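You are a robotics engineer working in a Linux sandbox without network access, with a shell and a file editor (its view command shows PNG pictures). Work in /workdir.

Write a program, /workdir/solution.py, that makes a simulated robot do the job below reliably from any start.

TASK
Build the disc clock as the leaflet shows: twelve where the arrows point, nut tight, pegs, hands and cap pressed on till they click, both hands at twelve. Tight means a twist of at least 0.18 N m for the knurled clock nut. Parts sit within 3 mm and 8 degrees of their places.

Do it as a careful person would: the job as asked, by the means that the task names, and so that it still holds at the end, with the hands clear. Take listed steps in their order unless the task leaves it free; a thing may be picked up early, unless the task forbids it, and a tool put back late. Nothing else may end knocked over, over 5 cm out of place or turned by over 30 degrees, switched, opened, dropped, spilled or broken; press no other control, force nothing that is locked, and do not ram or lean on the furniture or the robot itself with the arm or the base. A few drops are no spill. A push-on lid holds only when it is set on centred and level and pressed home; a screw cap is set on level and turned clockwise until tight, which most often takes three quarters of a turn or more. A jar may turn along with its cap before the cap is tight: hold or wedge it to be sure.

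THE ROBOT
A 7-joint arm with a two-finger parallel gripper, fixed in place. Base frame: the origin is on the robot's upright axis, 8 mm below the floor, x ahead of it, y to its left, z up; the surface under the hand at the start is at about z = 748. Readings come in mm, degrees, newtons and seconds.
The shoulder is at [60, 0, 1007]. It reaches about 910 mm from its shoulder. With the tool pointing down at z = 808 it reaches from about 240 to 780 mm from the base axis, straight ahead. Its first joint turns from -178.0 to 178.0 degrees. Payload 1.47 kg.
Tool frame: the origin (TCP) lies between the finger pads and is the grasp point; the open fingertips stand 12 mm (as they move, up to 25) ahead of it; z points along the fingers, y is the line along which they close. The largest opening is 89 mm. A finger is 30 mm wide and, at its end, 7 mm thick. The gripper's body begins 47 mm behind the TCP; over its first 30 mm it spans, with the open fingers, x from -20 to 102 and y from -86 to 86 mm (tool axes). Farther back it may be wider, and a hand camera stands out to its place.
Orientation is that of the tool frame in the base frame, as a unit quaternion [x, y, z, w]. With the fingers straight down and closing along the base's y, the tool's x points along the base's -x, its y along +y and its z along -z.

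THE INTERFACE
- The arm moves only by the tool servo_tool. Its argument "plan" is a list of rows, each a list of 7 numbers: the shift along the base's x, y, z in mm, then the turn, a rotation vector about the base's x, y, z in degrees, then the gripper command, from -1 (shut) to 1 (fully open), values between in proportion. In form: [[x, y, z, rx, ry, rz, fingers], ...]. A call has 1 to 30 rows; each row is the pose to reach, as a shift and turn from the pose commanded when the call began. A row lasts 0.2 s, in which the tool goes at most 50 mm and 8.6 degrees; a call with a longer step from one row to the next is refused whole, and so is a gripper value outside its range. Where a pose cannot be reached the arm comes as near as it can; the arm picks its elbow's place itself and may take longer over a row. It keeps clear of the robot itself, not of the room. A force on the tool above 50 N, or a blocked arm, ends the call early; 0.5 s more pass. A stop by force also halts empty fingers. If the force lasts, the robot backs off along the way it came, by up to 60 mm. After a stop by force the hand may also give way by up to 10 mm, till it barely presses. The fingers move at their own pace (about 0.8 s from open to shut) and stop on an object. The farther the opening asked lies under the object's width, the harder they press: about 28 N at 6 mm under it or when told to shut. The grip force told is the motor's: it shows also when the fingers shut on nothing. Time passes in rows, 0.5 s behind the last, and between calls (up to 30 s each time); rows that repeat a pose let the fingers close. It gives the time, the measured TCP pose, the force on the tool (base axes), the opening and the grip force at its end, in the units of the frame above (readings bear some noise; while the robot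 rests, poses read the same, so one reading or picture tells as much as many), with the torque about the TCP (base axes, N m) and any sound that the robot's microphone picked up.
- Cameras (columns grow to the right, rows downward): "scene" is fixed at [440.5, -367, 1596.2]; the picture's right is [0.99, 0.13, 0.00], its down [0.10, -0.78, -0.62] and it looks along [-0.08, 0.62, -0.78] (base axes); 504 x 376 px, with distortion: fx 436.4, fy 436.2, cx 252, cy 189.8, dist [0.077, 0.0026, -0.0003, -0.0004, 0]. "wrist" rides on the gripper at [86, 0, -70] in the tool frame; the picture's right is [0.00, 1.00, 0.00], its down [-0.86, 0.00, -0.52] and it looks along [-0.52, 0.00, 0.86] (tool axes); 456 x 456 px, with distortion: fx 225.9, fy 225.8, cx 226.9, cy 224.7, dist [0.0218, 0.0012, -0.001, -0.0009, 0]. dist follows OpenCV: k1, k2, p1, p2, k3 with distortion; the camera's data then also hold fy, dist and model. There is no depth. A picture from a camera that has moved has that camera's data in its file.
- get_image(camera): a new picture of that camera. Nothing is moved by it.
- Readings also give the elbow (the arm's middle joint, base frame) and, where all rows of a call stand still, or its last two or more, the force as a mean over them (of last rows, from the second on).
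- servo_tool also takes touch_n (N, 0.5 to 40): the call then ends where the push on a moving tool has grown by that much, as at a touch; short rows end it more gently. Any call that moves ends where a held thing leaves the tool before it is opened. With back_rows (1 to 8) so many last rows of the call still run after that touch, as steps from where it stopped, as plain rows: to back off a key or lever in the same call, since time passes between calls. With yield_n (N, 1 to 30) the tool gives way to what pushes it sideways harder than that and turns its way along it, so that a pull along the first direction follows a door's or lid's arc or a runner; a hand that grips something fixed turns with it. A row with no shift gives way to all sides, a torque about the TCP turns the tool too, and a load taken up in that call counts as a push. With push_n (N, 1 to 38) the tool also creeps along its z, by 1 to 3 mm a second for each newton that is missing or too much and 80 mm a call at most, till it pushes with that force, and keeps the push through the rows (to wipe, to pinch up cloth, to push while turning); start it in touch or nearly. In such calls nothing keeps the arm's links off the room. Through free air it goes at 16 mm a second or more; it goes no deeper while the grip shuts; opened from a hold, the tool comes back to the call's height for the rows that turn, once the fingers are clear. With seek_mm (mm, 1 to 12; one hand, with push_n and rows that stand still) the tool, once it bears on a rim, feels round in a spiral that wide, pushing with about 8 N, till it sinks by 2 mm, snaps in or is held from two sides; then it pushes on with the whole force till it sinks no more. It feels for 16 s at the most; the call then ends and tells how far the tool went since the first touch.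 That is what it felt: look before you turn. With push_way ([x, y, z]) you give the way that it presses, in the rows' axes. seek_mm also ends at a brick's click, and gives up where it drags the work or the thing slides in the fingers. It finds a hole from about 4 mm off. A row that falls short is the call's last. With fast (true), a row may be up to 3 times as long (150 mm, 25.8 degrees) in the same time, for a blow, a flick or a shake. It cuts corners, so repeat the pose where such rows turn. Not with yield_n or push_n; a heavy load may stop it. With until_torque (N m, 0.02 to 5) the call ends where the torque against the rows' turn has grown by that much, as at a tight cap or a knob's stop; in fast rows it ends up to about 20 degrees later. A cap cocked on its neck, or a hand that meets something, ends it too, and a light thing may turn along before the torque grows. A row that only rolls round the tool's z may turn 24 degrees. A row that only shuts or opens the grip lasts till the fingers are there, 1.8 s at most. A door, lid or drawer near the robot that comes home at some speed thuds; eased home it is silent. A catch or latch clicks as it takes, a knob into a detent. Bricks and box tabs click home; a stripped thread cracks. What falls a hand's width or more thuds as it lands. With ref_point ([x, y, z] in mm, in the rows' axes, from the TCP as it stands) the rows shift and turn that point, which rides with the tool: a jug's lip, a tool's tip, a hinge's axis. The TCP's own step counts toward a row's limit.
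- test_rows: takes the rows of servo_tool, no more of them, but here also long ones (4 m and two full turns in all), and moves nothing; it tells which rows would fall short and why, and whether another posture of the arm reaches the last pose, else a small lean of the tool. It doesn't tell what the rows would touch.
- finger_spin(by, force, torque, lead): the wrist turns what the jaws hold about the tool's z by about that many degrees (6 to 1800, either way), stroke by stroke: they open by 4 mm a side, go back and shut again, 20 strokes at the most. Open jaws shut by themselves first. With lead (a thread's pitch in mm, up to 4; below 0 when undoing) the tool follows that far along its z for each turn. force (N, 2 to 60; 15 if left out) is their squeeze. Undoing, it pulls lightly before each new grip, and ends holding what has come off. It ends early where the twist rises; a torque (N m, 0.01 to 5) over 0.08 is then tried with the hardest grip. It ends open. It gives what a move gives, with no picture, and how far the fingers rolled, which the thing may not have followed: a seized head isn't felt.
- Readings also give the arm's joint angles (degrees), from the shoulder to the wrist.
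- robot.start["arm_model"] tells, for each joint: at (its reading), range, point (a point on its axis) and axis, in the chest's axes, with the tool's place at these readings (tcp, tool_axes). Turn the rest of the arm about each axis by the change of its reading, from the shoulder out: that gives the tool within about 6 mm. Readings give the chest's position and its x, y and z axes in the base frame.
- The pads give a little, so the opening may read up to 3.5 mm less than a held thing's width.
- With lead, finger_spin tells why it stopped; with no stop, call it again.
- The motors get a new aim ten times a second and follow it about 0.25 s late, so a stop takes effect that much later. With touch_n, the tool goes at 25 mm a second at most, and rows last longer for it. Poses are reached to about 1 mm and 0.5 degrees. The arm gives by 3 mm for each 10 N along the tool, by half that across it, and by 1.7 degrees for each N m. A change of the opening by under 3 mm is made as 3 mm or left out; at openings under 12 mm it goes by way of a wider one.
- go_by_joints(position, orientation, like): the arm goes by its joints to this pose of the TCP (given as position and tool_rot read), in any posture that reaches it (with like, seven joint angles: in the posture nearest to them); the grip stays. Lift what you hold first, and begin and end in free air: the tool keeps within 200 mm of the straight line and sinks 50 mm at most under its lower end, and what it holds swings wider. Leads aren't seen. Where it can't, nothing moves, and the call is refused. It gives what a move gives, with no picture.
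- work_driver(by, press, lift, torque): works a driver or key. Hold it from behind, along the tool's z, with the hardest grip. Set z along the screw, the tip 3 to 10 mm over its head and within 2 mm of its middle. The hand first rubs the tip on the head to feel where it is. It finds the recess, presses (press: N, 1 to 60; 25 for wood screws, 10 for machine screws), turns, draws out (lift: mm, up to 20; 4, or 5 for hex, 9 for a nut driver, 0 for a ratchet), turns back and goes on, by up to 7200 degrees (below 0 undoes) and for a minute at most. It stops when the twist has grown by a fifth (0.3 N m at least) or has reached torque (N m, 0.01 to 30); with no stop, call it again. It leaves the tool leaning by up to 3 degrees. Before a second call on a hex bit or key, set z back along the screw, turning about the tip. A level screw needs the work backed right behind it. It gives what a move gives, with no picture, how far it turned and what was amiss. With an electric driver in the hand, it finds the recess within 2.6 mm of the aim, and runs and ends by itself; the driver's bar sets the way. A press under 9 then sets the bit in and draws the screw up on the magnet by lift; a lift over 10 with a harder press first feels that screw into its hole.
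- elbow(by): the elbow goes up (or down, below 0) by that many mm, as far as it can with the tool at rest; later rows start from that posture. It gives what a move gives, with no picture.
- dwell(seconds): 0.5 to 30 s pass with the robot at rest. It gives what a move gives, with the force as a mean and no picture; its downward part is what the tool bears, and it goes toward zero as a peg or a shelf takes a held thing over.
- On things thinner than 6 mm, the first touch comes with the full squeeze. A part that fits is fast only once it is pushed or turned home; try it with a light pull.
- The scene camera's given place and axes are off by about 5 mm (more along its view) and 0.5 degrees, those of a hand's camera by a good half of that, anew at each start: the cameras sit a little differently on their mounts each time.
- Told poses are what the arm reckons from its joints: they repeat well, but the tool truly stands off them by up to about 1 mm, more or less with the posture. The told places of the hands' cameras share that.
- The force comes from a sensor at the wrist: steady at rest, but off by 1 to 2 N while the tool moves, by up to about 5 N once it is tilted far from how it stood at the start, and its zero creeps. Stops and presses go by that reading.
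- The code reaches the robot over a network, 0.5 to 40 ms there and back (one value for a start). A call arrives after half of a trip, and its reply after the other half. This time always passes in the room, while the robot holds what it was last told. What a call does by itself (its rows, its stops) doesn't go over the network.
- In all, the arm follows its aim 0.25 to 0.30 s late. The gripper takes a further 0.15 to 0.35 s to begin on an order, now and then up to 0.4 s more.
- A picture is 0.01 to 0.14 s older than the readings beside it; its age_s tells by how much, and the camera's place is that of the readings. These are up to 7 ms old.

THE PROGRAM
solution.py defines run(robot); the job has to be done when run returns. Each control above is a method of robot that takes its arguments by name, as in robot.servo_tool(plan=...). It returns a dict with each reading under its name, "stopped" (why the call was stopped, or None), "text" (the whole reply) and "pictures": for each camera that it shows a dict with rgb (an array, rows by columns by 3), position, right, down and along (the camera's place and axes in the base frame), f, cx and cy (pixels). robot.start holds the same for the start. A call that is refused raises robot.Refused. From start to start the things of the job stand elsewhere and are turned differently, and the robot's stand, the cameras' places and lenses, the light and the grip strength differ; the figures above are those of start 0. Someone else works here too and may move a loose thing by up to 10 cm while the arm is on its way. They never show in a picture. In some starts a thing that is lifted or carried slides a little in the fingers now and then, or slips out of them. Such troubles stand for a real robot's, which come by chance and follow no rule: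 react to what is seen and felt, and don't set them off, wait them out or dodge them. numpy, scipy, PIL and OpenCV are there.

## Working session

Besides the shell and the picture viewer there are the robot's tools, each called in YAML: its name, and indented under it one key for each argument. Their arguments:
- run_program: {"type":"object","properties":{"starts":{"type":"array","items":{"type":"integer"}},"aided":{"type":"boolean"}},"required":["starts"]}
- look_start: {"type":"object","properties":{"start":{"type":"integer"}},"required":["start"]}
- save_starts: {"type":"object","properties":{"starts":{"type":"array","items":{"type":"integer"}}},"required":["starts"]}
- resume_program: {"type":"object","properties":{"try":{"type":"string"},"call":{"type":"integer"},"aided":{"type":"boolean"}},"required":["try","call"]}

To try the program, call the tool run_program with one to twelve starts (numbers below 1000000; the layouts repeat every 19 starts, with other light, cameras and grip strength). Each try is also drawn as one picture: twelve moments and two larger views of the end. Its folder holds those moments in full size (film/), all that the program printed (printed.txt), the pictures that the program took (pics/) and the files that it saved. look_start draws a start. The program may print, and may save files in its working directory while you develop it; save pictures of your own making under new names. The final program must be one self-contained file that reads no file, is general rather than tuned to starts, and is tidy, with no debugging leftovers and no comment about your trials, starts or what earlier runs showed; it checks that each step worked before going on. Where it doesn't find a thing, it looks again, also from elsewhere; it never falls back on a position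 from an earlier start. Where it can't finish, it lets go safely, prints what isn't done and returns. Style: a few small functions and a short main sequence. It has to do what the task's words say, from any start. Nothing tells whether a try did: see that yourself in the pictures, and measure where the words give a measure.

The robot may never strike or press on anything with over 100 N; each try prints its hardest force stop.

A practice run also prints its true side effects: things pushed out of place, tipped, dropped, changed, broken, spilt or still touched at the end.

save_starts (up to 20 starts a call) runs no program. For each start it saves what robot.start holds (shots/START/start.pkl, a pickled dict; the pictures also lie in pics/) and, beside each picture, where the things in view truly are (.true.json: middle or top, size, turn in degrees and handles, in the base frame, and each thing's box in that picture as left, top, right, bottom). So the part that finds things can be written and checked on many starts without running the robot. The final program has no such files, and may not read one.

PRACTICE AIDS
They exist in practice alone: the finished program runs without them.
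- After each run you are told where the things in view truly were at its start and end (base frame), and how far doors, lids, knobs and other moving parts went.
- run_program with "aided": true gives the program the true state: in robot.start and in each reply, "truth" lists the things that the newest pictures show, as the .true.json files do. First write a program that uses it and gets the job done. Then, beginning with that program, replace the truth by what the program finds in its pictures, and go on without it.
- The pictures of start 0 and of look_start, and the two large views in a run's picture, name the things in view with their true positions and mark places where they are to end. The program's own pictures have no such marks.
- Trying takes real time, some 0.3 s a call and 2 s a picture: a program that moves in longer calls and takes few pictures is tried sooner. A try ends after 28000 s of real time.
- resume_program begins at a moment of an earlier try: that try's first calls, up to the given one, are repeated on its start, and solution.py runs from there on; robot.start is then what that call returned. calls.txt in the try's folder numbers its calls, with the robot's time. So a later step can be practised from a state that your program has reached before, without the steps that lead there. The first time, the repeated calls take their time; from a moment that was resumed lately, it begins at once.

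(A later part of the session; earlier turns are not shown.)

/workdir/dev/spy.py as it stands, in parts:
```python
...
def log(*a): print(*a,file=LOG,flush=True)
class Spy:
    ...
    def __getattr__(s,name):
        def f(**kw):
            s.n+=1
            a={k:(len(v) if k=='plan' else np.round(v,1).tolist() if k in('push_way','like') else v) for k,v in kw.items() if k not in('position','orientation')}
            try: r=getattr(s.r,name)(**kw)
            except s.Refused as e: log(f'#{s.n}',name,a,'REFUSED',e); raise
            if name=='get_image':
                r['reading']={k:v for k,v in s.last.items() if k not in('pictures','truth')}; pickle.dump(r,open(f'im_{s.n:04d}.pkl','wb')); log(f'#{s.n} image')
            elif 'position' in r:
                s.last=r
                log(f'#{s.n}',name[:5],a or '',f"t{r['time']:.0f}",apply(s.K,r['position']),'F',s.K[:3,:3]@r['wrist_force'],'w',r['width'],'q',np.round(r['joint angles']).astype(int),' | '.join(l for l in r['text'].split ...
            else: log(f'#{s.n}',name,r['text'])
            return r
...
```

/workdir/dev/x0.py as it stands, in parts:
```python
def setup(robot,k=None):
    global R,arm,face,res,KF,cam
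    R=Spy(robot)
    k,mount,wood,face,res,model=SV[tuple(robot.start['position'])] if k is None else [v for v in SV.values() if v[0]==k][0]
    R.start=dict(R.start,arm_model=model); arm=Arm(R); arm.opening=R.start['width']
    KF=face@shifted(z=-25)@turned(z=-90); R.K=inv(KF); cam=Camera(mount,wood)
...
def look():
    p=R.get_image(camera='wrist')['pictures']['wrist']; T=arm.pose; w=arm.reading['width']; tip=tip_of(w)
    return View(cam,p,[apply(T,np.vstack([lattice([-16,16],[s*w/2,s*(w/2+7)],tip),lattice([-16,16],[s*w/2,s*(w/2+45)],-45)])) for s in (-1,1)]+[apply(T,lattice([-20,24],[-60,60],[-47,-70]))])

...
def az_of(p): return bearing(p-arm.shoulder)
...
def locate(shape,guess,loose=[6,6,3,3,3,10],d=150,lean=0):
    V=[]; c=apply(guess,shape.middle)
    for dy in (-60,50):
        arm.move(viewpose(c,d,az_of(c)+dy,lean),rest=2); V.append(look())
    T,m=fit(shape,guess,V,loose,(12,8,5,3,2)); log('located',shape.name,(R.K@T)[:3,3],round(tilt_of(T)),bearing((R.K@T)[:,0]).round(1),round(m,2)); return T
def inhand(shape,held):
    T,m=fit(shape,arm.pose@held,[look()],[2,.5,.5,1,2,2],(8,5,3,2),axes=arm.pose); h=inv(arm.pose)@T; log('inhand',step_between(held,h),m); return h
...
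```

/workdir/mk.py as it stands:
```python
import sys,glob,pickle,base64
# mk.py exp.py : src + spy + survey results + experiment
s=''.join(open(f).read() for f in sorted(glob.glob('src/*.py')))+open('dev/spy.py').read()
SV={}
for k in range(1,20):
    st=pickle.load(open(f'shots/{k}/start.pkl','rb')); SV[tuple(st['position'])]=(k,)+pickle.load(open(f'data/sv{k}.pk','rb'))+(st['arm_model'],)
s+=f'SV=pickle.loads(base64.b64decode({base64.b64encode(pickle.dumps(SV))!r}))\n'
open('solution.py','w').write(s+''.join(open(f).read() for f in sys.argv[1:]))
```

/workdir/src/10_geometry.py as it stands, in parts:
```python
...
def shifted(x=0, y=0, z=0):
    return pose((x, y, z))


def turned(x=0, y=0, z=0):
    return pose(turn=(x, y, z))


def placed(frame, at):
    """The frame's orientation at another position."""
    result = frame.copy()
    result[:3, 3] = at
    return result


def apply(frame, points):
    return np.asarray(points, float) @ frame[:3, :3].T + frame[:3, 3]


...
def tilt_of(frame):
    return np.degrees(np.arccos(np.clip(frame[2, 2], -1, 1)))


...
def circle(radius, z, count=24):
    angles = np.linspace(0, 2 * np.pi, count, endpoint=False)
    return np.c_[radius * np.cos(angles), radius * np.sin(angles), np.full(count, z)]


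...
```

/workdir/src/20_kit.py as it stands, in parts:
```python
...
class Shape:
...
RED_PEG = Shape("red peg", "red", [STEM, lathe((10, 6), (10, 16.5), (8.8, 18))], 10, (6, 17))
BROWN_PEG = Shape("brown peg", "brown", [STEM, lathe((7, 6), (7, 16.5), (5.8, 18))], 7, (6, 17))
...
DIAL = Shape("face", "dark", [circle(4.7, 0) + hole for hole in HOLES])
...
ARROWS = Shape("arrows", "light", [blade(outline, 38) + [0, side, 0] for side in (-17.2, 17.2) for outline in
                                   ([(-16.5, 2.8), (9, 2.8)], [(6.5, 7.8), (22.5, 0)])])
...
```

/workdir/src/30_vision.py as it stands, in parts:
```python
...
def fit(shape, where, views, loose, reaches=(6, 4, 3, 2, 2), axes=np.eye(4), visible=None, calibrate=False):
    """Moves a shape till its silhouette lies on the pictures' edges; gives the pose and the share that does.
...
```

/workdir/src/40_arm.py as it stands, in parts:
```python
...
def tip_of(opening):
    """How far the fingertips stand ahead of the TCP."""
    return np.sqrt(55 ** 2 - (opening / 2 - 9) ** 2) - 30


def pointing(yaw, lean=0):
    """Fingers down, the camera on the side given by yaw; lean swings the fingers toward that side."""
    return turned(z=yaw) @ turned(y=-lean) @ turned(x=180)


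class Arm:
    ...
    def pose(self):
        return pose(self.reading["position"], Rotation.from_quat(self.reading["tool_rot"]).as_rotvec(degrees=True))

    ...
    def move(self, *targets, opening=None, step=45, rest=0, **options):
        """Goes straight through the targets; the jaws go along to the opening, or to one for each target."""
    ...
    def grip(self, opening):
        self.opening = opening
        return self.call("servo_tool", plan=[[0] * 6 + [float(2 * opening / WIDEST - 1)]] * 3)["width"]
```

View /workdir/v/a.png

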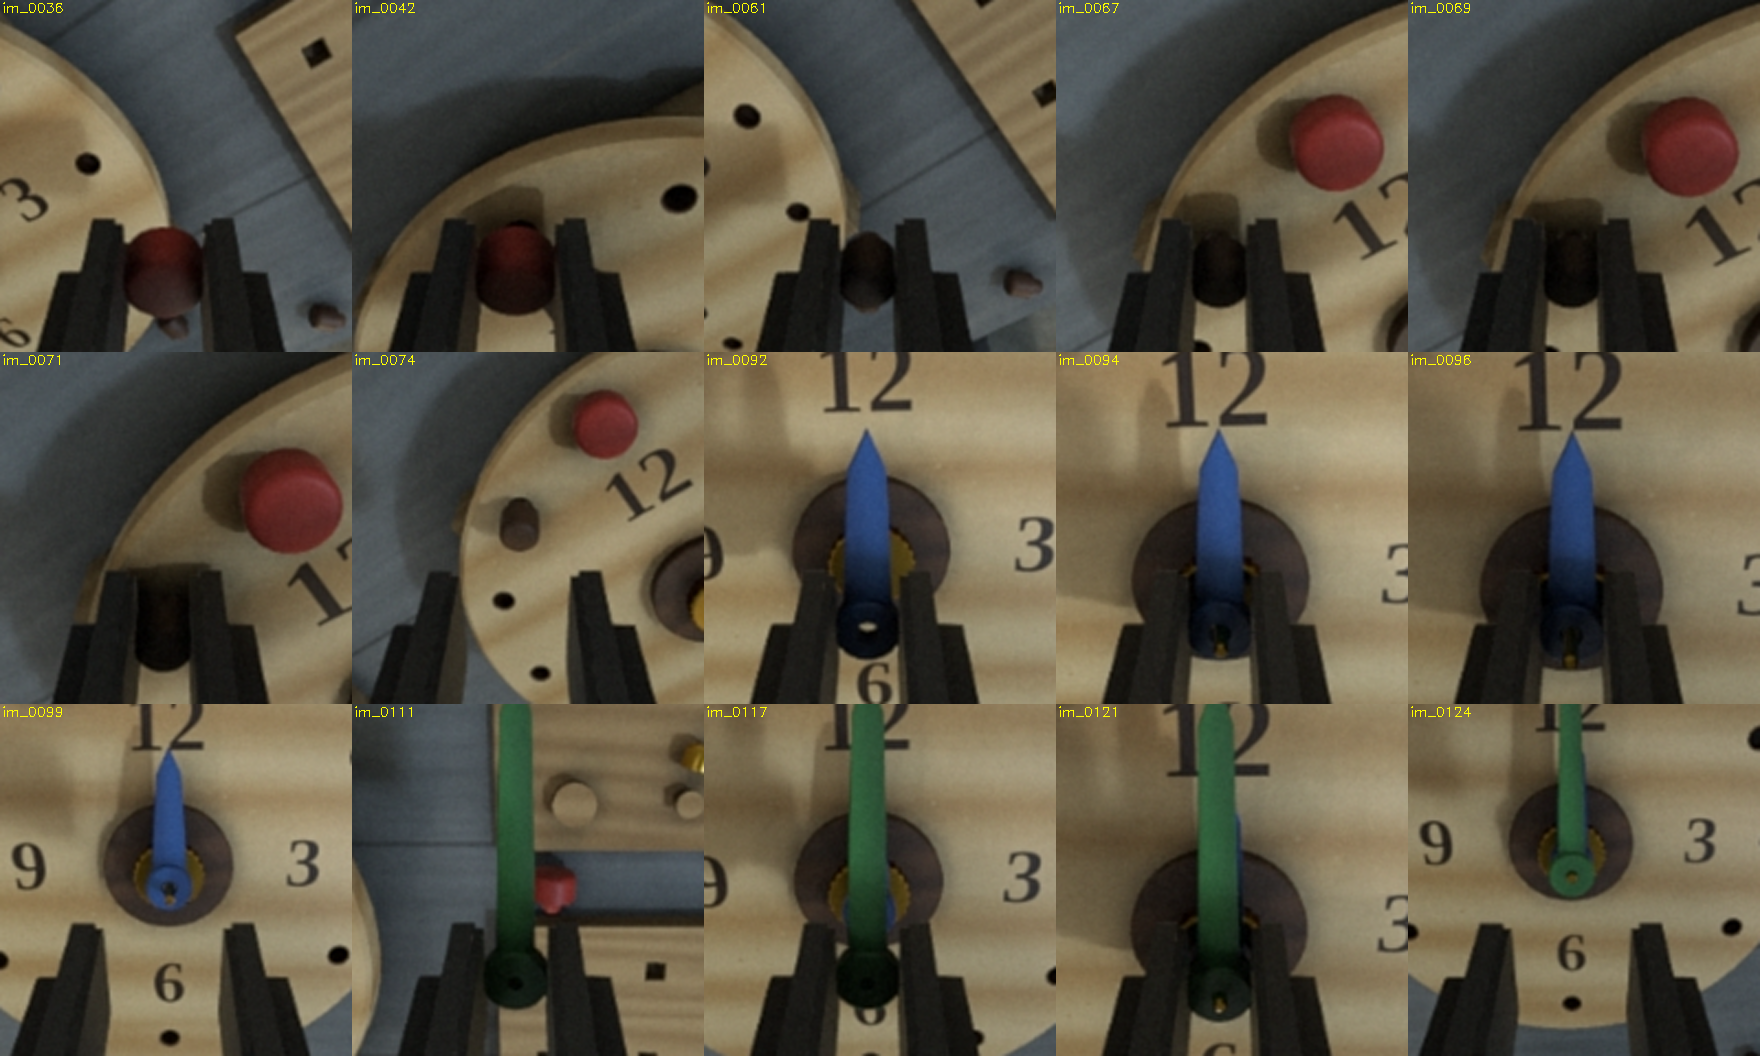

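```bash
cd /workdir
python - <<'EOF'
s=open('dev/spy.py').read()
s=s.replace("np.round(r['joint angles']).astype(int),' | '","np.round(r['joint angles']).astype(int)[[2,6]],s.near(r),' | '")
s+='''    def near(s,r):
        if not r.get('truth'): return ''
        T=pose(r['position'],Rotation.from_quat(r['tool_rot']).as_rotvec(degrees=True)); tip=apply(T,[0,0,22])
        t=min(r['truth'],key=lambda t:norm(t['centre']-tip)-(15 if 'hand' in t['name'] else 0))
        if norm(t['centre']-tip)>70: return ''
        return f"<{t['name'][6:11]} {apply(s.K,t['centre'])} in{apply(inv(T),t['centre'])} tilt {t['tilt']}/{180-tilt_of(T):.0f}>"
'''
open('dev/spy.py','w').write(s)
EOF
cat > dev/x2.py <<'EOF'
def run(robot):
    setup(robot,3)
    c=apply(KF,[254.5,-0.9,0])
    F=KF@pose((254.5,-.2,30.7),(0,0,88.1))
    for k,(shape,xyz) in enumerate(((RED_PEG,(475,-27,6)),(BROWN_PEG,(475,-77,6)),(BROWN_PEG,(525,-77,6)),(BROWN_PEG,(575,-77,6)),(RED_PEG,(525,-27,6)))):
        goal=F@turned(z=30*k)@shifted(83,0,9)
        arm.move(shifted(z=40)@arm.pose)
        P=locate(shape,KF@pose(xyz),[6,6,3,0,0,0])
        w=2*shape.radius
        G=placed(pointing(az_of(P[:3,3])),P[:3,3])@shifted(z=-tip_of(w)-shape.band[0]-2)
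        arm.move(shifted(z=25)@G,G,opening=w+14,rest=2,step=20); arm.grip(0); G=arm.pose
        arm.move(shifted(z=20)@G,step=5+20*(k%2)); held=inv(G)@P
        S=placed(P,goal[:3,3])@inv(held)
        arm.move(shifted(z=80)@G,shifted(z=50)@S,rest=1); inhand(shape,held); arm.move(shifted(z=9)@S,rest=2); log('goal',(R.K@goal)[:3,3])
        arm.move(shifted(z=-3)@S,step=2,touch_n=3)
        if (inv(goal)@arm.pose@held)[2,3]>4.5: arm.move(arm.pose,rest=3,push_n=5,seek_mm=3)
        arm.move(arm.pose,rest=10,push_n=30,yield_n=2)
        arm.grip(w+12); arm.move(shifted(z=40)@S)
EOF
python mk.py dev/x0.py dev/x2.py
```

```text
(no output)
```

resume_program:
  try: "012_start3"
  call: 110
  aided: true

```text
start 3: the program ran to its end; ended at 441 s after 80 calls; force stops 0; side effects: none; picture: runs/013_start3/film.png
truly, at the start (base frame, mm): clock face middle [295.0, 503.0, 765.0], turned -39.0 degrees; brown centre disc middle [705.0, 317.0, 749.0], turned -39.0 degrees; small brown peg middle [409.0, 254.0, 739.0], turned -95.0 degrees; small brown peg middle [471.0, 139.0, 739.0], turned -162.0 degrees; small brown peg middle [621.0, 73.0, 747.0], turned -39.0 degrees; small brown peg middle [703.0, 17.0, 739.0], turned 28.0 degrees; small brown peg middle [440.0, 218.0, 739.0], turned -124.0 degrees; small brown peg middle [614.0, 143.0, 747.0], turned -39.0 degrees; small brown peg middle [653.0, 111.0, 747.0], turned -39.0 degrees; small brown peg middle [691.0, 79.0, 747.0], turned -39.0 degrees; large red peg middle [634.0, 243.0, 742.0], turned -42.0 degrees; large red peg middle [646.0, 182.0, 747.0], turned -39.0 degrees; large red peg middle [684.0, 150.0, 747.0], turned -39.0 degrees; large red peg middle [723.0, 118.0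, 747.0], turned -39.0 degrees; knurled clock nut middle [665.0, 268.0, 750.0], turned -39.0 degrees; short blue hour hand middle [759.0, 237.0, 750.0], turned -45.0 degrees
truly, at the end (base frame, mm): clock face middle [491.0, 341.0, 770.0], turned -41.0 degrees; brown centre disc middle [492.0, 341.0, 781.0], turned -34.0 degrees; small brown peg middle [409.0, 254.0, 739.0], turned -95.0 degrees; small brown peg middle [471.0, 139.0, 739.0], turned -162.0 degrees; small brown peg middle [621.0, 73.0, 747.0], turned -39.0 degrees; small brown peg middle [703.0, 17.0, 739.0], turned 28.0 degrees; small brown peg middle [440.0, 218.0, 739.0], turned -124.0 degrees; small brown peg middle [506.0, 422.0, 783.0], turned -97.0 degrees; small brown peg middle [475.0, 422.0, 785.0], turned -84.0 degrees; small brown peg middle [429.0, 396.0, 780.0], turned -41.0 degrees; large red peg middle [634.0, 243.0, 742.0], turned -42.0 degrees; large red peg middle [545.0, 404.0, 780.0], turned -39.0 degrees; large red peg middle [410.0, 357.0, 780.0], turned -42.0 degrees; large red peg middle [723.0, 118.0, 747.0], turned -39.0 degrees; knurled clock nut middle [492.0, 341.0, 788.0], turned -37.0 degrees; short blue hour hand middle [759.0, 237.0, 750.0], turned -45.0 degrees
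```

```bash
cd /workdir && ./L
```

```text
runs/013_start3
#1 servo {'plan': 1} t278 [253.    1.9 189.9] F [-0.8 -0.1 -0.2] w 49.6 q [ 11 -47]  
#2 servo {'plan': 19} t282 [452.6 -25.7  83.1] F [-0.6 -0.4 -0.7] w 49.6 q [-15  55] <red p [474.9 -25.5  15. ] in[22.3 -1.5 68.1] tilt 0/0> 
#4 servo {'plan': 16} t286 [481.6 -48.1  82.9] F [-0.7 -0.4 -0.3] w 49.6 q [  6 -49] <red p [474.9 -25.5  15. ] in[23.8 -0.  67.8] tilt 0/0> 
located red peg [475.2 -25.3   5.9] 0 0.0 0.9
#6 servo {'plan': 11} t289 [474.9 -25.4  38.2] F [-0.2 -0.3 -0.4] w 33.3 q [-4 -2] <red p [474.9 -25.5  15. ] in[-0.2  0.  23.2] tilt 0/0> 
#7 servo {'plan': 3} t290 [475.  -25.3  38.2] F [-0.7 -0.2 -0.2] w 19.5 q [-4 -2] <red p [474.9 -25.5  15. ] in[-0.3 -0.  23.2] tilt 0/0> 
#8 servo {'plan': 5} t292 [474.8 -25.6  58.2] F [-0.4 -0.3 -0.5] w 19.5 q [-4 -2] <red p [474.1 -26.1  35. ] in[-0.8 -0.3 23.2] tilt 0/0> 
#9 servo {'plan': 9} t294 [257.1  83.  121.9] F [-0.4 -0.5 -0.2] w 19.5 q [ 0 22] <red p [256.7  82.5  99. ] in[-0.6 -0.1 22.9] tilt 0/0> 
inhand [-0.5 -0.1  0.4 -0.   1.5 -0.1] 0.4605384152038526
#11 servo {'plan': 3} t296 [257.3  83.1  81.3] F [-0.6 -0.5 -0.5] w 19.5 q [ 0 22] <red p [257.5  83.1  58. ] in[ 0.1  0.1 23.3] tilt 4/0> 
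goal [257.3  82.8  39.7]
#12 servo {'plan': 7, 'touch_n': 3} t297 [257.3  82.6  76.5] F [-0.4 -1.   0.4] w 19.5 q [ 0 22] <red p [256.7  82.5  53. ] in[-0.4 -0.5 23.5] tilt 1/0> stopped in row 5: the force on the tool changed by as much as was asked
#13 servo {'plan': 4, 'push_n': 5, 'seek_mm': 3} t304 [256.5  81.3  75. ] F [-0.9 -0.3  0.6] w 19.5 q [ 0 22] <red p [256.6  81.1  52. ] in[-0.5  0.3 23. ] tilt 3/1> the tool went since the first touch: [-1.6, -0.9, -1.1] | stopped in row 4: it sank and bears again, or is held from two sides
#14 servo {'plan': 11, 'push_n': 30, 'yield_n': 2} t307 [257.3  83.4  70.8] F [-1.  -0.3 28.5] w 19.5 q [ 0 23] <red p [257.5  83.1  48. ] in[-0.   0.1 22.8] tilt 1/0> heard: snap
#15 servo {'plan': 3} t309 [258.   83.9  70.4] F [ 0.2 -0.4  1.6] w 31.7 q [ 0 23] <red p [256.1  83.3  48. ] in[-1.5 -1.4 22.4] tilt 0/0> 
#16 servo {'plan': 1} t310 [254.   74.1  87.7] F [-0.7  0.4  0.1] w 31.7 q [ 0 23] <red p [256.1  83.3  48. ] in[ 9.7 -3.8 39.4] tilt 0/1> 
#17 servo {'plan': 1} t311 [254.6  73.6 128.1] F [-0.6 -0.4 -0.3] w 31.7 q [ 0 23] <red p [256.1  83.3  48. ] in[10.7 -5.  79.8] tilt 0/1> 
#18 servo {'plan': 10} t314 [452.8 -74.6  81.9] F [-0.9 -0.1 -0.1] w 31.7 q [-14  56] <brown [475. -76.  15.] in[22.  -1.1 67. ] tilt 0/0> 
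#20 servo {'plan': 16} t317 [479.7 -99.   82.1] F [-0.8 -0.4 -0.4] w 31.7 q [  5 -49] <brown [475. -76.  15.] in[23.5  0.8 67.1] tilt 0/0> 
located brown peg [474.8 -75.7   5.4] 0 -0.0 0.69
#22 servo {'plan': 11} t320 [475.3 -75.6  39.1] F [-0.6 -0.1 -0.3] w 28.8 q [-5 -3] <brown [475. -76.  15.] in[-0.5  0.  24.1] tilt 0/0> 
#23 servo {'plan': 3} t322 [475.3 -75.6  39.1] F [-0.5 -0.4 -0.4] w 13.4 q [-5 -3] <brown [475. -76.  15.] in[-0.5  0.  24.1] tilt 0/0> 
#24 servo {'plan': 1} t323 [475.7 -75.4  59.2] F [-0.4 -0.3 -0.5] w 13.4 q [-5 -3] <brown [475.7 -75.3  35. ] in[ 0.1  0.1 24.2] tilt 0/0> 
#25 servo {'plan': 10} t326 [215.   73.1 122.9] F [-0.5  0.1 -0.5] w 13.4 q [ 2 30] <brown [215.3  73.1  99. ] in[ 0.2  0.3 23.9] tilt 0/0> 
inhand [-1.5 -0.1 -0.1  0.  -0.   0. ] 0.480727346096035
#27 servo {'plan': 3} t327 [216.4  73.2  81.9] F [-0.6 -0.6 -0.2] w 13.4 q [ 2 30] <brown [216.7  72.9  58. ] in[ 0.1  0.3 23.9] tilt 1/0> 
goal [215.4  73.   39.7]
#28 servo {'plan': 6, 'touch_n': 3} t328 [216.2  73.9  78.5] F [-0.7 -0.7  1.1] w 13.4 q [ 2 30] <brown [216.1  73.7  55. ] in[-0.2 -0.  23.5] tilt 1/0> stopped in row 5: the force on the tool changed by as much as was asked
#29 servo {'plan': 4, 'push_n': 5, 'seek_mm': 3} t337 [215.6  72.4  77.4] F [-0.6  0.1  2. ] w 13.4 q [ 2 29] <brown [215.2  71.7  55. ] in[-1.1  0.5 22.4] tilt 7/1> the tool went since the first touch: [-1.0, -0.6, -0.8] | stopped in row 4: it sank and bears again, or is held from two sides
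#30 servo {'plan': 11, 'push_n': 30, 'yield_n': 2} t340 [216.8  74.8  70.8] F [-0.6 -1.1 30. ] w 13.4 q [ 2 29] <brown [215.3  73.1  52. ] in[-2.4 -0.  18.8] tilt 15/0> 
#31 servo {'plan': 3} t342 [216.8  74.6  71.2] F [-1.  -0.5  0.8] w 25.6 q [ 2 29] <brown [212.8  69.8  51. ] in[-6.2 -0.2 20.2] tilt 80/0> 
#32 servo {'plan': 1} t343 [214.5  65.5  89.5] F [-0.8 -0.1 -0.7] w 25.6 q [ 2 29] <brown [212.8  69.8  51. ] in[ 3.4 -4.2 38.4] tilt 80/1> 
#33 servo {'plan': 1} t344 [214.3  64.7 128.8] F [-0.8 -0.3 -0.7] w 25.6 q [ 3 29] <brown [212.8  69.8  51. ] in[ 5.2 -4.7 77.7] tilt 80/1> 
#34 servo {'plan': 11} t347 [503.4 -72.4  82.4] F [-0.7 -0.3 -0.3] w 25.6 q [-14  56] <brown [525.4 -75.9  15. ] in[22.5 -0.3 67.3] tilt 0/0> 
#36 servo {'plan': 16} t351 [528.5 -99.5  82.2] F [-1.2 -0.1 -0.1] w 25.6 q [  7 -49] <brown [525.4 -75.9  15. ] in[23.5  1.  67.3] tilt 0/0> 
located brown peg [525.1 -75.4   5.8] 0 -0.0 0.71
#38 servo {'plan': 11} t354 [524.8 -75.   39.1] F [-0.5 -0.4 -0.2] w 28.5 q [-2 -1] <brown [525.4 -75.9  15. ] in[-0.3  1.  24.1] tilt 0/0> 
#39 servo {'plan': 3} t355 [524.8 -75.   39.2] F [-0.5 -0.5 -0.3] w 14.1 q [-2 -1] <brown [524.8 -75.1  15. ] in[-0.2 -0.  24.2] tilt 0/0> 
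#40 servo {'plan': 5} t357 [524.6 -75.2  59.3] F [-0.5 -0.5 -0.5] w 14.1 q [-2 -1] <brown [524.  -75.8  35. ] in[-0.8 -0.1 24.3] tilt 0/0> 
#41 servo {'plan': 12} t360 [184.2  44.1 122.9] F [-0.6 -0.4 -0.1] w 14.1 q [ 4 37] <brown [184.   43.4  99. ] in[-0.7  0.2 23.9] tilt 0/0> 
inhand [-1.3 -0.4 -0.1  0.2  0.1 -0.1] 0.3491015658500868
#43 servo {'plan': 3} t361 [183.9  43.9  81.8] F [-0.3 -0.4 -0.7] w 14.1 q [ 4 37] <brown [184.   43.4  58. ] in[-0.3  0.3 23.8] tilt 0/0> 
goal [184.   43.7  39.7]
#44 servo {'plan': 6, 'touch_n': 3} t362 [184.3  44.3  79.1] F [-0.1 -0.7  0.5] w 14.1 q [ 4 37] <brown [184.   43.4  55. ] in[-0.9  0.3 24.1] tilt 1/0> stopped in row 4: the force on the tool changed by as much as was asked
#45 servo {'plan': 4, 'push_n': 5, 'seek_mm': 3} t369 [183.5  41.1  78.5] F [-0.9 -0.3  1. ] w 14.1 q [ 4 37] <brown [183.1  41.4  55. ] in[-0.3 -0.3 23.5] tilt 3/1> the tool went since the first touch: [-2.5, -1.9, -0.2] | stopped in row 4: it sank and bears again, or is held from two sides
#46 servo {'plan': 11, 'push_n': 30, 'yield_n': 2} t372 [184.9  44.1  70.5] F [ 0.1 -0.1 27.5] w 13.4 q [ 4 38] <brown [184.6  42.7  52. ] in[-1.4  0.7 18.5] tilt 15/0> 
#47 servo {'plan': 3} t374 [185.   43.8  72.4] F [-0.7 -0.6 -0.8] w 25.6 q [ 4 38] <brown [190.   47.1  53. ] in[ 5.6  1.7 19.4] tilt 90/0> 
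#48 servo {'plan': 1} t375 [182.9  36.4  90.1] F [-0.1 -0.3 -0.6] w 25.6 q [ 4 38] <brown [190.   47.1  53. ] in[13.3 -1.9 36.9] tilt 90/1> 
#49 servo {'plan': 1} t377 [182.9  36.5 129.1] F [-0.3 -0.3 -0.6] w 25.6 q [ 4 37] <brown [190.   47.1  53. ] in[13.8 -2.5 75.9] tilt 90/1> 
#50 servo {'plan': 11} t380 [553.3 -71.4  83.3] F [-0.2 -0.3 -0.3] w 25.6 q [-13  56] <brown [575.1 -76.5  15. ] in[22.4 -0.2 68.3] tilt 0/0> 
#52 servo {'plan': 16} t384 [ 577.7 -100.    82.2] F [-0.2 -0.5 -0.2] w 25.6 q [  8 -48] <brown [575.1 -76.5  15. ] in[23.6  0.1 67.2] tilt 0/0> 
located brown peg [575.  -75.6   5.7] 0 0.0 0.79
#54 servo {'plan': 11} t387 [575.  -75.7  39.1] F [-0.5 -0.7 -0.1] w 28.5 q [-1 -1] <brown [575.1 -76.5  15. ] in[-0.5  0.6 24.1] tilt 0/0> 
#55 servo {'plan': 3} t389 [575.  -75.7  39.2] F [-0.7 -0.4 -0.2] w 14.1 q [-1 -1] <brown [574.4 -75.7  15. ] in[-0.4 -0.4 24.2] tilt 0/0> 
#56 servo {'plan': 1} t390 [574.3 -76.4  56.8] F [-0.1 -0.6 -0.7] w 14.1 q [-1 -1] <brown [573.7 -76.4  33. ] in[-0.3 -0.5 23.8] tilt 0/0> 
#57 servo {'plan': 13} t393 [171.4   3.7 124.7] F [-0.5 -0.7 -0.3] w 14.1 q [ 9 42] <brown [171.5   3.5 101. ] in[-0.2  0.4 23.7] tilt 0/0> 
inhand [-0.9 -0.  -0.   0.  -0.4  0. ] 0.5308763511025326
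#59 servo {'plan': 3} t394 [171.7   2.   82.5] F [ 0.1 -0.7 -0.4] w 14.1 q [ 8 43] <brown [172.    1.3  58. ] in[-0.1  0.7 24.5] tilt 0/0> 
goal [171.5   2.6  39.7]
#60 servo {'plan': 7, 'touch_n': 3} t396 [171.8   2.6  78.8] F [-0.3 -0.4  0.8] w 14.1 q [ 8 43] <brown [171.4   2.   55. ] in[-0.6  0.1 23.8] tilt 0/0> stopped in row 5: the force on the tool changed by as much as was asked
#61 servo {'plan': 4, 'push_n': 5, 'seek_mm': 3} t402 [170.6  -0.   71.7] F [ 0.7 -0.6  1.4] w 14.1 q [ 8 44] <brown [170.5   0.   48. ] in[-0.2 -0.2 23.7] tilt 1/0> the tool went since the first touch: [-2.5, -1.5, -6.7] | stopped in row 4: it sank and bears again, or is held from two sides
#62 servo {'plan': 11, 'push_n': 30, 'yield_n': 2} t405 [170.6   1.5  70.5] F [-0.6 -3.6 30. ] w 14.1 q [ 8 44] <brown [170.6   1.4  48. ] in[-0.2 -0.1 22.5] tilt 1/1> 
#63 servo {'plan': 3} t407 [170.5   1.4  71.1] F [-0.4 -0.6  0.3] w 25.6 q [ 8 44] <brown [171.3   0.6  48. ] in[-0.2  0.9 23.1] tilt 0/1> 
#64 servo {'plan': 1} t409 [171.9  -5.8  91.4] F [-0.5 -0.7  0.3] w 25.6 q [ 9 43] <brown [171.3   0.6  48. ] in[ 5.3 -5.8 43.2] tilt 0/2> 
#65 servo {'plan': 1} t410 [171.3  -5.7 131.4] F [-0.4 -0.9 -0.3] w 25.6 q [ 9 42] <brown [171.3   0.6  48. ] in[ 6.4 -5.9 83.2] tilt 0/2> 
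#66 servo {'plan': 10} t412 [502.3 -24.9  81.4] F [-0.2 -0.7 -0.3] w 25.6 q [-7 59] <red p [524.6 -26.1  15. ] in[22.2 -1.6 66.4] tilt 0/0> 
#68 servo {'plan': 16} t416 [529.7 -48.3  82.7] F [-0.2 -0.7  0. ] w 25.6 q [ 14 -45] <red p [524.6 -26.1  15. ] in[22.8 -0.  67.7] tilt 0/0> 
located red peg [525.1 -25.5   6.1] 0 0.0 0.93
#70 servo {'plan': 11} t419 [525.  -26.6  38.9] F [-0.6 -0.5 -0.2] w 33.6 q [4 2] <red p [524.6 -26.1  15. ] in[ 0.1 -0.5 23.9] tilt 0/0> 
#71 servo {'plan': 3} t421 [525.1 -26.5  39.1] F [-0.4 -0.7  0. ] w 19.5 q [4 2] <red p [525.2 -26.9  15. ] in[-0.2  0.4 24.1] tilt 0/0> 
#72 servo {'plan': 5} t422 [526.  -26.1  59.2] F [-0.5 -0.7 -0.3] w 19.5 q [4 2] <red p [526.  -26.2  35. ] in[-0.1  0.2 24.2] tilt 0/0> 
#73 servo {'plan': 11} t426 [181.9 -40.5 122.9] F [-0.1 -0.6 -0.5] w 19.5 q [14 35] <red p [182.3 -39.5  99. ] in[ 1.  -0.2 23.9] tilt 0/0> 
inhand [-0.1  0.6  0.5 -0.   1.5  0. ] 0.6527187215825386
#75 servo {'plan': 3} t427 [180.5 -40.1  82.4] F [-0.2 -1.   0. ] w 19.5 q [13 37] <red p [180.8 -39.4  58. ] in[ 0.8 -0.3 24.4] tilt 0/0> 
goal [181.3 -39.3  39.7]
#76 servo {'plan': 7, 'touch_n': 3} t429 [181.1 -39.9  77.6] F [-0.3 -0.4 -0.3] w 19.5 q [13 37] <red p [181.5 -40.1  53. ] in[ 0.1  0.3 24.6] tilt 0/0> stopped in row 5: the force on the tool changed by as much as was asked
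#77 servo {'plan': 4, 'push_n': 5, 'seek_mm': 3} t436 [181.7 -43.3  72.3] F [-0.2 -0.3  0.8] w 19.5 q [13 38] <red p [182.6 -43.1  48. ] in[ 0.4  0.5 24.3] tilt 0/1> the tool went since the first touch: [-1.8, -3.6, 0.1] | stopped in row 4: it sank and bears again, or is held from two sides
#78 servo {'plan': 11, 'push_n': 30, 'yield_n': 2} t438 [181.6 -41.6  70.7] F [-0.5  0.9 27.3] w 19.5 q [13 38] <red p [182.1 -40.9  48. ] in[ 0.6 -0.2 22.7] tilt 1/1> 
#79 servo {'plan': 3} t440 [182.  -41.3  70.7] F [ 0.3 -0.5  1.3] w 31.7 q [13 38] <red p [181.5 -40.1  48. ] in[ 0.4 -1.3 22.7] tilt 0/1> 
#80 servo {'plan': 1} t441 [180.  -50.5  93.8] F [-0.3 -1.1 -0.5] w 31.7 q [14 36] <red p [181.5 -40.1  48. ] in[10.2 -5.5 45.5] tilt 0/1> 
```

```bash
cd /workdir && sed -n '120,128p' runs/013_start3/calls.txt; cat > dev/x3.py <<'EOF'
def run(robot):
    setup(robot,3); arm.opening=0
    arm.move(arm.pose,rest=10,push_n=30,yield_n=2); log(R.last['text'].split('truth')[0])
    arm.grip(32); log(R.last['text'].split('truth')[0])
    for k in range(3): arm.move(shifted(z=3)@arm.pose,rest=2)
    arm.move(shifted(z=40)@arm.pose)
    arm.grip(0); T=placed(arm.pose,apply(KF,[256.5,83,90])); arm.move(T,step=10,rest=2)
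    arm.move(shifted(z=-20)@T,step=2,touch_n=3)
    arm.move(arm.pose,rest=10,push_n=30)
    for k in range(2): arm.move(shifted(z=3)@arm.pose,rest=2)
    arm.move(shifted(z=40)@arm.pose); arm.move(T,step=10,rest=2)
    arm.move(shifted(z=-20)@T,step=2,touch_n=3)
    arm.move(shifted(z=-30)@arm.pose,step=1.5,touch_n=30)
    for k in range(2): arm.move(shifted(z=3)@arm.pose,rest=2)
    arm.move(shifted(z=40)@arm.pose); arm.move(T,step=10,rest=2)
    arm.move(shifted(z=-20)@T,step=2,touch_n=3)
    for k in range(5): arm.move(shifted(z=-2)@arm.pose,rest=2)
    for k in range(3): arm.move(shifted(z=4)@arm.pose,rest=2)
    arm.move(shifted(z=40)@arm.pose)
EOF
python mk.py dev/x0.py dev/x3.py
```

```text
120 294.5 s get_image
121 295.7 s servo_tool
122 297.3 s servo_tool
123 304.1 s servo_tool
124 306.9 s servo_tool
125 308.9 s servo_tool
126 309.9 s servo_tool
127 311.0 s servo_tool
128 313.6 s servo_tool
```

resume_program:
  try: "013_start3"
  call: 123
  aided: true

```text
start 3: the program ran to its end; ended at 354 s after 30 calls; force stops 0; side effects: none; picture: runs/014_start3/film.png
truly, at the start (base frame, mm): clock face middle [295.0, 503.0, 765.0], turned -39.0 degrees; brown centre disc middle [705.0, 317.0, 749.0], turned -39.0 degrees; small brown peg middle [409.0, 254.0, 739.0], turned -95.0 degrees; small brown peg middle [471.0, 139.0, 739.0], turned -162.0 degrees; small brown peg middle [621.0, 73.0, 747.0], turned -39.0 degrees; small brown peg middle [703.0, 17.0, 739.0], turned 28.0 degrees; small brown peg middle [440.0, 218.0, 739.0], turned -124.0 degrees; small brown peg middle [614.0, 143.0, 747.0], turned -39.0 degrees; small brown peg middle [653.0, 111.0, 747.0], turned -39.0 degrees; small brown peg middle [691.0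, 79.0, 747.0], turned -39.0 degrees; large red peg middle [634.0, 243.0, 742.0], turned -42.0 degrees; large red peg middle [646.0, 182.0, 747.0], turned -39.0 degrees; large red peg middle [684.0, 150.0, 747.0], turned -39.0 degrees; large red peg middle [723.0, 118.0, 747.0], turned -39.0 degrees; knurled clock nut middle [665.0, 268.0, 750.0], turned -39.0 degrees; short blue hour hand middle [759.0, 237.0, 750.0], turned -45.0 degrees
truly, at the end (base frame, mm): clock face middle [492.0, 340.0, 770.0], turned -40.0 degrees; brown centre disc middle [492.0, 341.0, 781.0], turned -33.0 degrees; small brown peg middle [409.0, 254.0, 739.0], turned -95.0 degrees; small brown peg middle [471.0, 139.0, 739.0], turned -162.0 degrees; small brown peg middle [621.0, 73.0, 747.0], turned -39.0 degrees; small brown peg middle [703.0, 17.0, 739.0], turned 28.0 degrees; small brown peg middle [440.0, 218.0, 739.0], turned -124.0 degrees; small brown peg middle [614.0, 143.0, 747.0], turned -39.0 degrees; small brown peg middle [653.0, 111.0, 747.0], turned -39.0 degrees; small brown peg middle [691.0, 79.0, 747.0], turned -39.0 degrees; large red peg middle [634.0, 243.0, 742.0], turned -42.0 degrees; large red peg middle [545.0, 404.0, 780.0], turned -39.0 degrees; large red peg middle [684.0, 150.0, 747.0], turned -39.0 degrees; large red peg middle [723.0, 118.0, 747.0], turned -39.0 degrees; knurled clock nut middle [492.0, 340.0, 788.0], turned -37.0 degrees; short blue hour hand middle [759.0, 237.0, 750.0], turned -45.0 degrees
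```

```bash
cd /workdir && ./L | cut -c1-230
```

```text
runs/014_start3
#1 servo {'plan': 11, 'push_n': 30, 'yield_n': 2} t307 [257.2  83.5  70.4] F [-0.9 -0.5 29.9] w 19.5 q [ 0 23] <red p [257.5  83.1  48. ] in[-0.1  0.2 22.4] tilt 1/0> heard: snap
time: 306.9
position: [547.0, 404.4, 802.4]
tool_rot: [0.989, 0.151, 0.001, 0.003]
wrist_force: [-1.0, 0.2, 29.9]
mean force: [-3.58, -2.28, 22.87]
wrist_torque: [-0.21, 0.18, 0.02]
width: 19.5
gripper_force: 25.1
joint angles: [39.7, 42.2, 0.1, 83.9, -0.6, 54.0, 22.8]
elbow: [241.1, 151.0, 1188.9]
joints allow a turn about the tool's z of: [180.0, -220.0]
chest position: [-0.6, -0.5, 1006.8]
chest axes: [[1.0, 0.0, 0.0005], [0.0, 1.0, 0.0004], [-0.0005, -0.0004, 1.0]]
heard: snap
#2 servo {'plan': 3} t309 [257.2  82.8  70.7] F [-0.8 -0.5 -0.7] w 31.7 q [ 0 23] <red p [257.3  81.7  48. ] in[-0.9  0.5 22.7] tilt 0/0> 
time: 309.3
position: [546.6, 403.9, 802.7]
tool_rot: [0.989, 0.151, 0.001, 0.003]
wrist_force: [-0.9, 0.1, -0.7]
mean force: [-0.98, 0.14, -0.11]
wrist_torque: [-0.01, -0.15, 0.0]
width: 31.7
gripper_force: 0.0
joint angles: [39.6, 41.9, 0.2, 84.3, -0.6, 53.9, 22.8]
elbow: [241.1, 150.0, 1190.0]
joints allow a turn about the tool's z of: [170.0, -220.0]
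chest position: [-0.1, -0.1, 1006.8]
chest axes: [[1.0, 0.0, 0.0], [0.0, 1.0, 0.0], [0.0, 0.0, 1.0]]
#3 servo {'plan': 3} t311 [256.4  83.5  68.4] F [-0.3  5.2 20.2] w 38.4 q [ 0 23] <red p [257.3  81.7  48. ] in[-0.9  1.7 20.4] tilt 1/0> 
#4 servo {'plan': 3} t313 [256.7  83.4  69.3] F [-0.2  4.1 18.2] w 33.9 q [ 0 23] <red p [257.3  81.7  48. ] in[-0.9  1.4 21.3] tilt 1/0> 
#5 servo {'plan': 3} t315 [257.8  81.6  70.5] F [-0.2 -1.   0.8] w 31.7 q [ 0 23] <red p [256.7  82.5  48. ] in[ 0.3 -1.6 22.5] tilt 0/1> stopped in row 3: the held thing left the tool
#6 servo {'plan': 1} t317 [257.9  81.8 109.5] F [-0.4 -0.3 -0.3] w 31.7 q [ 0 23] <red p [256.7  82.5  48. ] in[ 0.2 -1.8 61.5] tilt 0/1> 
#7 servo {'plan': 3} t320 [257.9  81.8 109.5] F [-0.6 -0.5 -0.4] w 0.0 q [ 0 23] <red p [256.7  82.5  48. ] in[ 0.2 -1.8 61.5] tilt 0/1> 
#8 servo {'plan': 4} t321 [255.9  83.3  90.9] F [-0.6 -0.5 -0.1] w 0.0 q [ 0 23] <red p [256.7  82.5  48. ] in[-0.   0.8 42.9] tilt 0/1> 
#9 servo {'plan': 11, 'touch_n': 3} t323 [256.   83.6  82. ] F [-0.5 -1.2  0.9] w 0.0 q [ 1 23] <red p [256.7  82.5  48. ] in[-0.3  1.  34. ] tilt 0/1> stopped in row 7: the force on the tool changed by as much as was asked
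#10 servo {'plan': 11, 'push_n': 30} t326 [255.9  92.   78.6] F [-2.5  0.5 27.7] w 0.0 q [ 1 23] <red p [257.3  88.1  44. ] in[-3.1  3.5 34.5] tilt 18/1> 
#11 servo {'plan': 3} t327 [255.9  89.9  79.6] F [-2.4 -2.6 27.9] w 0.0 q [ 1 23] <red p [257.1  86.7  45. ] in[-2.4  2.9 34.6] tilt 11/1> 
#12 servo {'plan': 3} t328 [255.9  89.3  79.8] F [-2.1 -2.4 24.6] w 0.0 q [ 1 23] <red p [257.1  86.7  46. ] in[-1.8  2.5 33.8] tilt 10/1> 
#13 servo {'plan': 1} t329 [256.1  82.6  99.2] F [-0.4 -0.2 -0.8] w 0.0 q [ 1 23] <red p [256.7  82.5  48. ] in[ 0.5  0.2 51.2] tilt 0/1> 
#14 servo {'plan': 3} t330 [256.   83.6  90.4] F [-0.7 -0.1 -0.3] w 0.0 q [ 1 23] <red p [256.7  82.5  48. ] in[-0.3  0.9 42.4] tilt 0/1> 
#15 servo {'plan': 11, 'touch_n': 3} t332 [256.5  83.1  81.9] F [-0.4 -0.9  1.1] w 0.0 q [ 1 23] <red p [256.7  82.5  48. ] in[-0.2  0.3 33.9] tilt 0/1> stopped in row 8: the force on the tool changed by as much as was asked
#16 servo {'plan': 21, 'touch_n': 30} t337 [256.3  94.3  77.3] F [-1.8  4.6 27.5] w 0.0 q [ 1 23] <red p [256.8  90.3  42. ] in[-4.   2.9 35.2] tilt 26/2> 
#17 servo {'plan': 3} t338 [256.5  93.   78.1] F [-1.7  2.4 26.1] w 0.0 q [ 1 23] <red p [257.4  89.5  43. ] in[-3.1  2.8 35. ] tilt 22/1> 
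#18 servo {'plan': 3} t339 [256.7  89.9  79.6] F [-2.2 -2.5 25.9] w 0.0 q [ 1 23] <red p [256.5  87.5  45. ] in[-2.6  1.2 34.6] tilt 14/1> 
#19 servo {'plan': 1} t340 [256.1  82.8  96.9] F [-0.7 -0.1 -0.5] w 0.0 q [ 1 23] <red p [255.9  81.9  48. ] in[-0.6  0.  48.9] tilt 0/1> 
#20 servo {'plan': 3} t341 [256.6  83.4  90.7] F [-0.5 -0.2  0.1] w 0.0 q [ 1 23] <red p [255.9  81.9  48. ] in[-1.4  0.  42.7] tilt 0/1> 
#21 servo {'plan': 11, 'touch_n': 3} t343 [256.9  83.8  81.9] F [-1.1 -0.5  1.2] w 0.0 q [ 1 23] <red p [255.9  81.9  48. ] in[-2.   0.  33.9] tilt 0/1> stopped in row 8: the force on the tool changed by as much as was asked
#22 servo {'plan': 3} t345 [257.1  83.8  81.5] F [-1.4  0.5  2.3] w 0.0 q [ 1 23] <red p [255.9  81.9  48. ] in[-2.1 -0.  33.5] tilt 0/0> 
#23 servo {'plan': 3} t346 [257.   83.9  81.5] F [-0.5 -1.4  5.6] w 0.0 q [ 1 23] <red p [255.9  81.9  48. ] in[-2.2 -0.  33.5] tilt 0/0> 
#24 servo {'plan': 3} t347 [257.1  83.9  81.4] F [-1.4 -1.8  8.2] w 0.0 q [ 1 23] <red p [255.9  81.9  48. ] in[-2.3 -0.1 33.4] tilt 1/0> 
#25 servo {'plan': 3} t348 [257.3  84.   81.4] F [-1.8 -3.5 11.1] w 0.0 q [ 1 23] <red p [255.9  81.9  48. ] in[-2.5 -0.1 33.4] tilt 1/0> 
#26 servo {'plan': 3} t349 [257.3  84.2  81.3] F [-2.1 -5.1 14. ] w 0.0 q [ 1 23] <red p [256.7  82.5  48. ] in[-1.7  0.2 33.3] tilt 1/0> 
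#27 servo {'plan': 3} t350 [257.3  84.2  81.4] F [-1.6 -2.2  8.4] w 0.0 q [ 1 23] <red p [256.7  82.5  48. ] in[-1.7  0.2 33.4] tilt 1/0> 
#28 servo {'plan': 3} t352 [257.4  83.9  81.5] F [-0.4  0.7  2.4] w 0.0 q [ 1 23] <red p [256.7  82.5  48. ] in[-1.5 -0.  33.5] tilt 0/0> 
#29 servo {'plan': 3} t353 [257.3  83.2  83.7] F [-0.7 -0.3 -0.8] w 0.0 q [ 1 23] <red p [255.9  81.9  48. ] in[-1.7 -0.7 35.7] tilt 0/1> 
#30 servo {'plan': 1} t354 [257.   83.  122.7] F [-0.3 -0.1 -0.2] w 0.0 q [ 1 23] <red p [255.9  81.9  48. ] in[-1.1 -0.8 74.7] tilt 0/1> 
```

```bash
cd /workdir
cat >> dev/x0.py <<'EOF'
def fine(held,target):
    T=arm.pose; foot=apply(T@held,[0,0,0]); r=foot-T[:3,3]; e=(target-foot)*[1,1,0]
    return placed(turned(*np.degrees(np.cross(r,e)/(r@r)))@T,T[:3,3])
HOLE=Shape('hole','dark',[circle(4.7,0)])
EOF
cat > dev/x2.py <<'EOF'
def run(robot):
    setup(robot,3)
    F=KF@pose((254.5,-.2,30.7),(0,0,88.1)); shape=BROWN_PEG
    goal=F@turned(z=30)@shifted(83,0,15)
    arm.move(shifted(z=40)@arm.pose)
    P=locate(shape,KF@pose((475,-77,6)),[6,6,3,0,0,0])
    G=placed(pointing(az_of(P[:3,3])),P[:3,3])@shifted(z=-25-8)
    arm.move(shifted(z=25)@G,G,opening=28,rest=2,step=20); arm.grip(0); G=arm.pose
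    held=inv(G)@P; held[1,3]=0
    S=placed(P,goal[:3,3])@inv(held)
    arm.move(shifted(z=80)@G,shifted(z=50)@S,shifted(z=20)@S,rest=2)
    H,m=fit(HOLE,goal,[look()],[3,3,0,0,0,0],(8,5,3,2)); log('hole',(R.K@H)[:3,3],m); S=placed(P,H[:3,3])@inv(held)
    import io; global LOG
    for d in [(0,0)]+[(a,0) for a in (.5,1,1.5,2,-.5,-1,-1.5,-2)]+[(0,a) for a in (.5,1,1.5,2,-.5,-1,-1.5,-2)]+[(0,0)]:
        t=apply(placed(S,H[:3,3]),[*d,0]); keep=LOG; LOG=io.StringIO()
        arm.move(shifted(z=8)@arm.pose if d!=(0,0) else shifted(z=6)@S,shifted(z=3)@S@shifted(*d),step=5,rest=1); arm.move(fine(held,t),rest=1); a=inv(placed(S,H[:3,3]))@arm.pose@held
        arm.move(shifted(z=-12)@arm.pose,step=1.5,touch_n=2); b=inv(placed(S,H[:3,3]))@arm.pose@held
        LOG=keep; log(d,a[:3,3],b[:3,3],R.last['wrist_force'],R.near(R.last))
    for f in (4,8,12,16,20,25,30):
        r=arm.move(arm.pose,rest=6,push_n=f,yield_n=1.5)
        if 'snap' in r['text']: break
    arm.move(arm.pose,rest=8,push_n=1,yield_n=1)
    arm.grip(26); arm.move(shifted(z=40)@arm.pose,rest=2)
EOF
python mk.py dev/x0.py dev/x2.py
```

```text
(no output)
```

resume_program:
  try: "012_start3"
  call: 110
  aided: true

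```text
start 3: the program ran to its end; ended at 385 s after 73 calls; force stops 0; side effects: none; picture: runs/015_start3/film.png
truly, at the start (base frame, mm): clock face middle [295.0, 503.0, 765.0], turned -39.0 degrees; brown centre disc middle [705.0, 317.0, 749.0], turned -39.0 degrees; small brown peg middle [409.0, 254.0, 739.0], turned -95.0 degrees; small brown peg middle [471.0, 139.0, 739.0], turned -162.0 degrees; small brown peg middle [621.0, 73.0, 747.0], turned -39.0 degrees; small brown peg middle [703.0, 17.0, 739.0], turned 28.0 degrees; small brown peg middle [440.0, 218.0, 739.0], turned -124.0 degrees; small brown peg middle [614.0, 143.0, 747.0], turned -39.0 degrees; small brown peg middle [653.0, 111.0, 747.0], turned -39.0 degrees; small brown peg middle [691.0, 79.0, 747.0], turned -39.0 degrees; large red peg middle [634.0, 243.0, 742.0], turned -42.0 degrees; large red peg middle [646.0, 182.0, 747.0], turned -39.0 degrees; large red peg middle [684.0, 150.0, 747.0], turned -39.0 degrees; large red peg middle [723.0, 118.0, 747.0], turned -39.0 degrees; knurled clock nut middle [665.0, 268.0, 750.0], turned -39.0 degrees; short blue hour hand middle [759.0, 237.0, 750.0], turned -45.0 degrees
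truly, at the end (base frame, mm): clock face middle [491.0, 341.0, 770.0], turned -40.0 degrees; brown centre disc middle [492.0, 341.0, 781.0], turned -33.0 degrees; small brown peg middle [409.0, 254.0, 739.0], turned -95.0 degrees; small brown peg middle [471.0, 139.0, 739.0], turned -162.0 degrees; small brown peg middle [621.0, 73.0, 747.0], turned -39.0 degrees; small brown peg middle [703.0, 17.0, 739.0], turned 28.0 degrees; small brown peg middle [440.0, 218.0, 739.0], turned -124.0 degrees; small brown peg middle [507.0, 423.0, 784.0], turned -41.0 degrees; small brown peg middle [653.0, 111.0, 747.0], turned -39.0 degrees; small brown peg middle [691.0, 79.0, 747.0], turned -39.0 degrees; large red peg middle [634.0, 243.0, 742.0], turned -42.0 degrees; large red peg middle [646.0, 182.0, 747.0], turned -39.0 degrees; large red peg middle [684.0, 150.0, 747.0], turned -39.0 degrees; large red peg middle [723.0, 118.0, 747.0], turned -39.0 degrees; knurled clock nut middle [492.0, 340.0, 788.0], turned -37.0 degrees; short blue hour hand middle [759.0, 237.0, 750.0], turned -45.0 degrees
```

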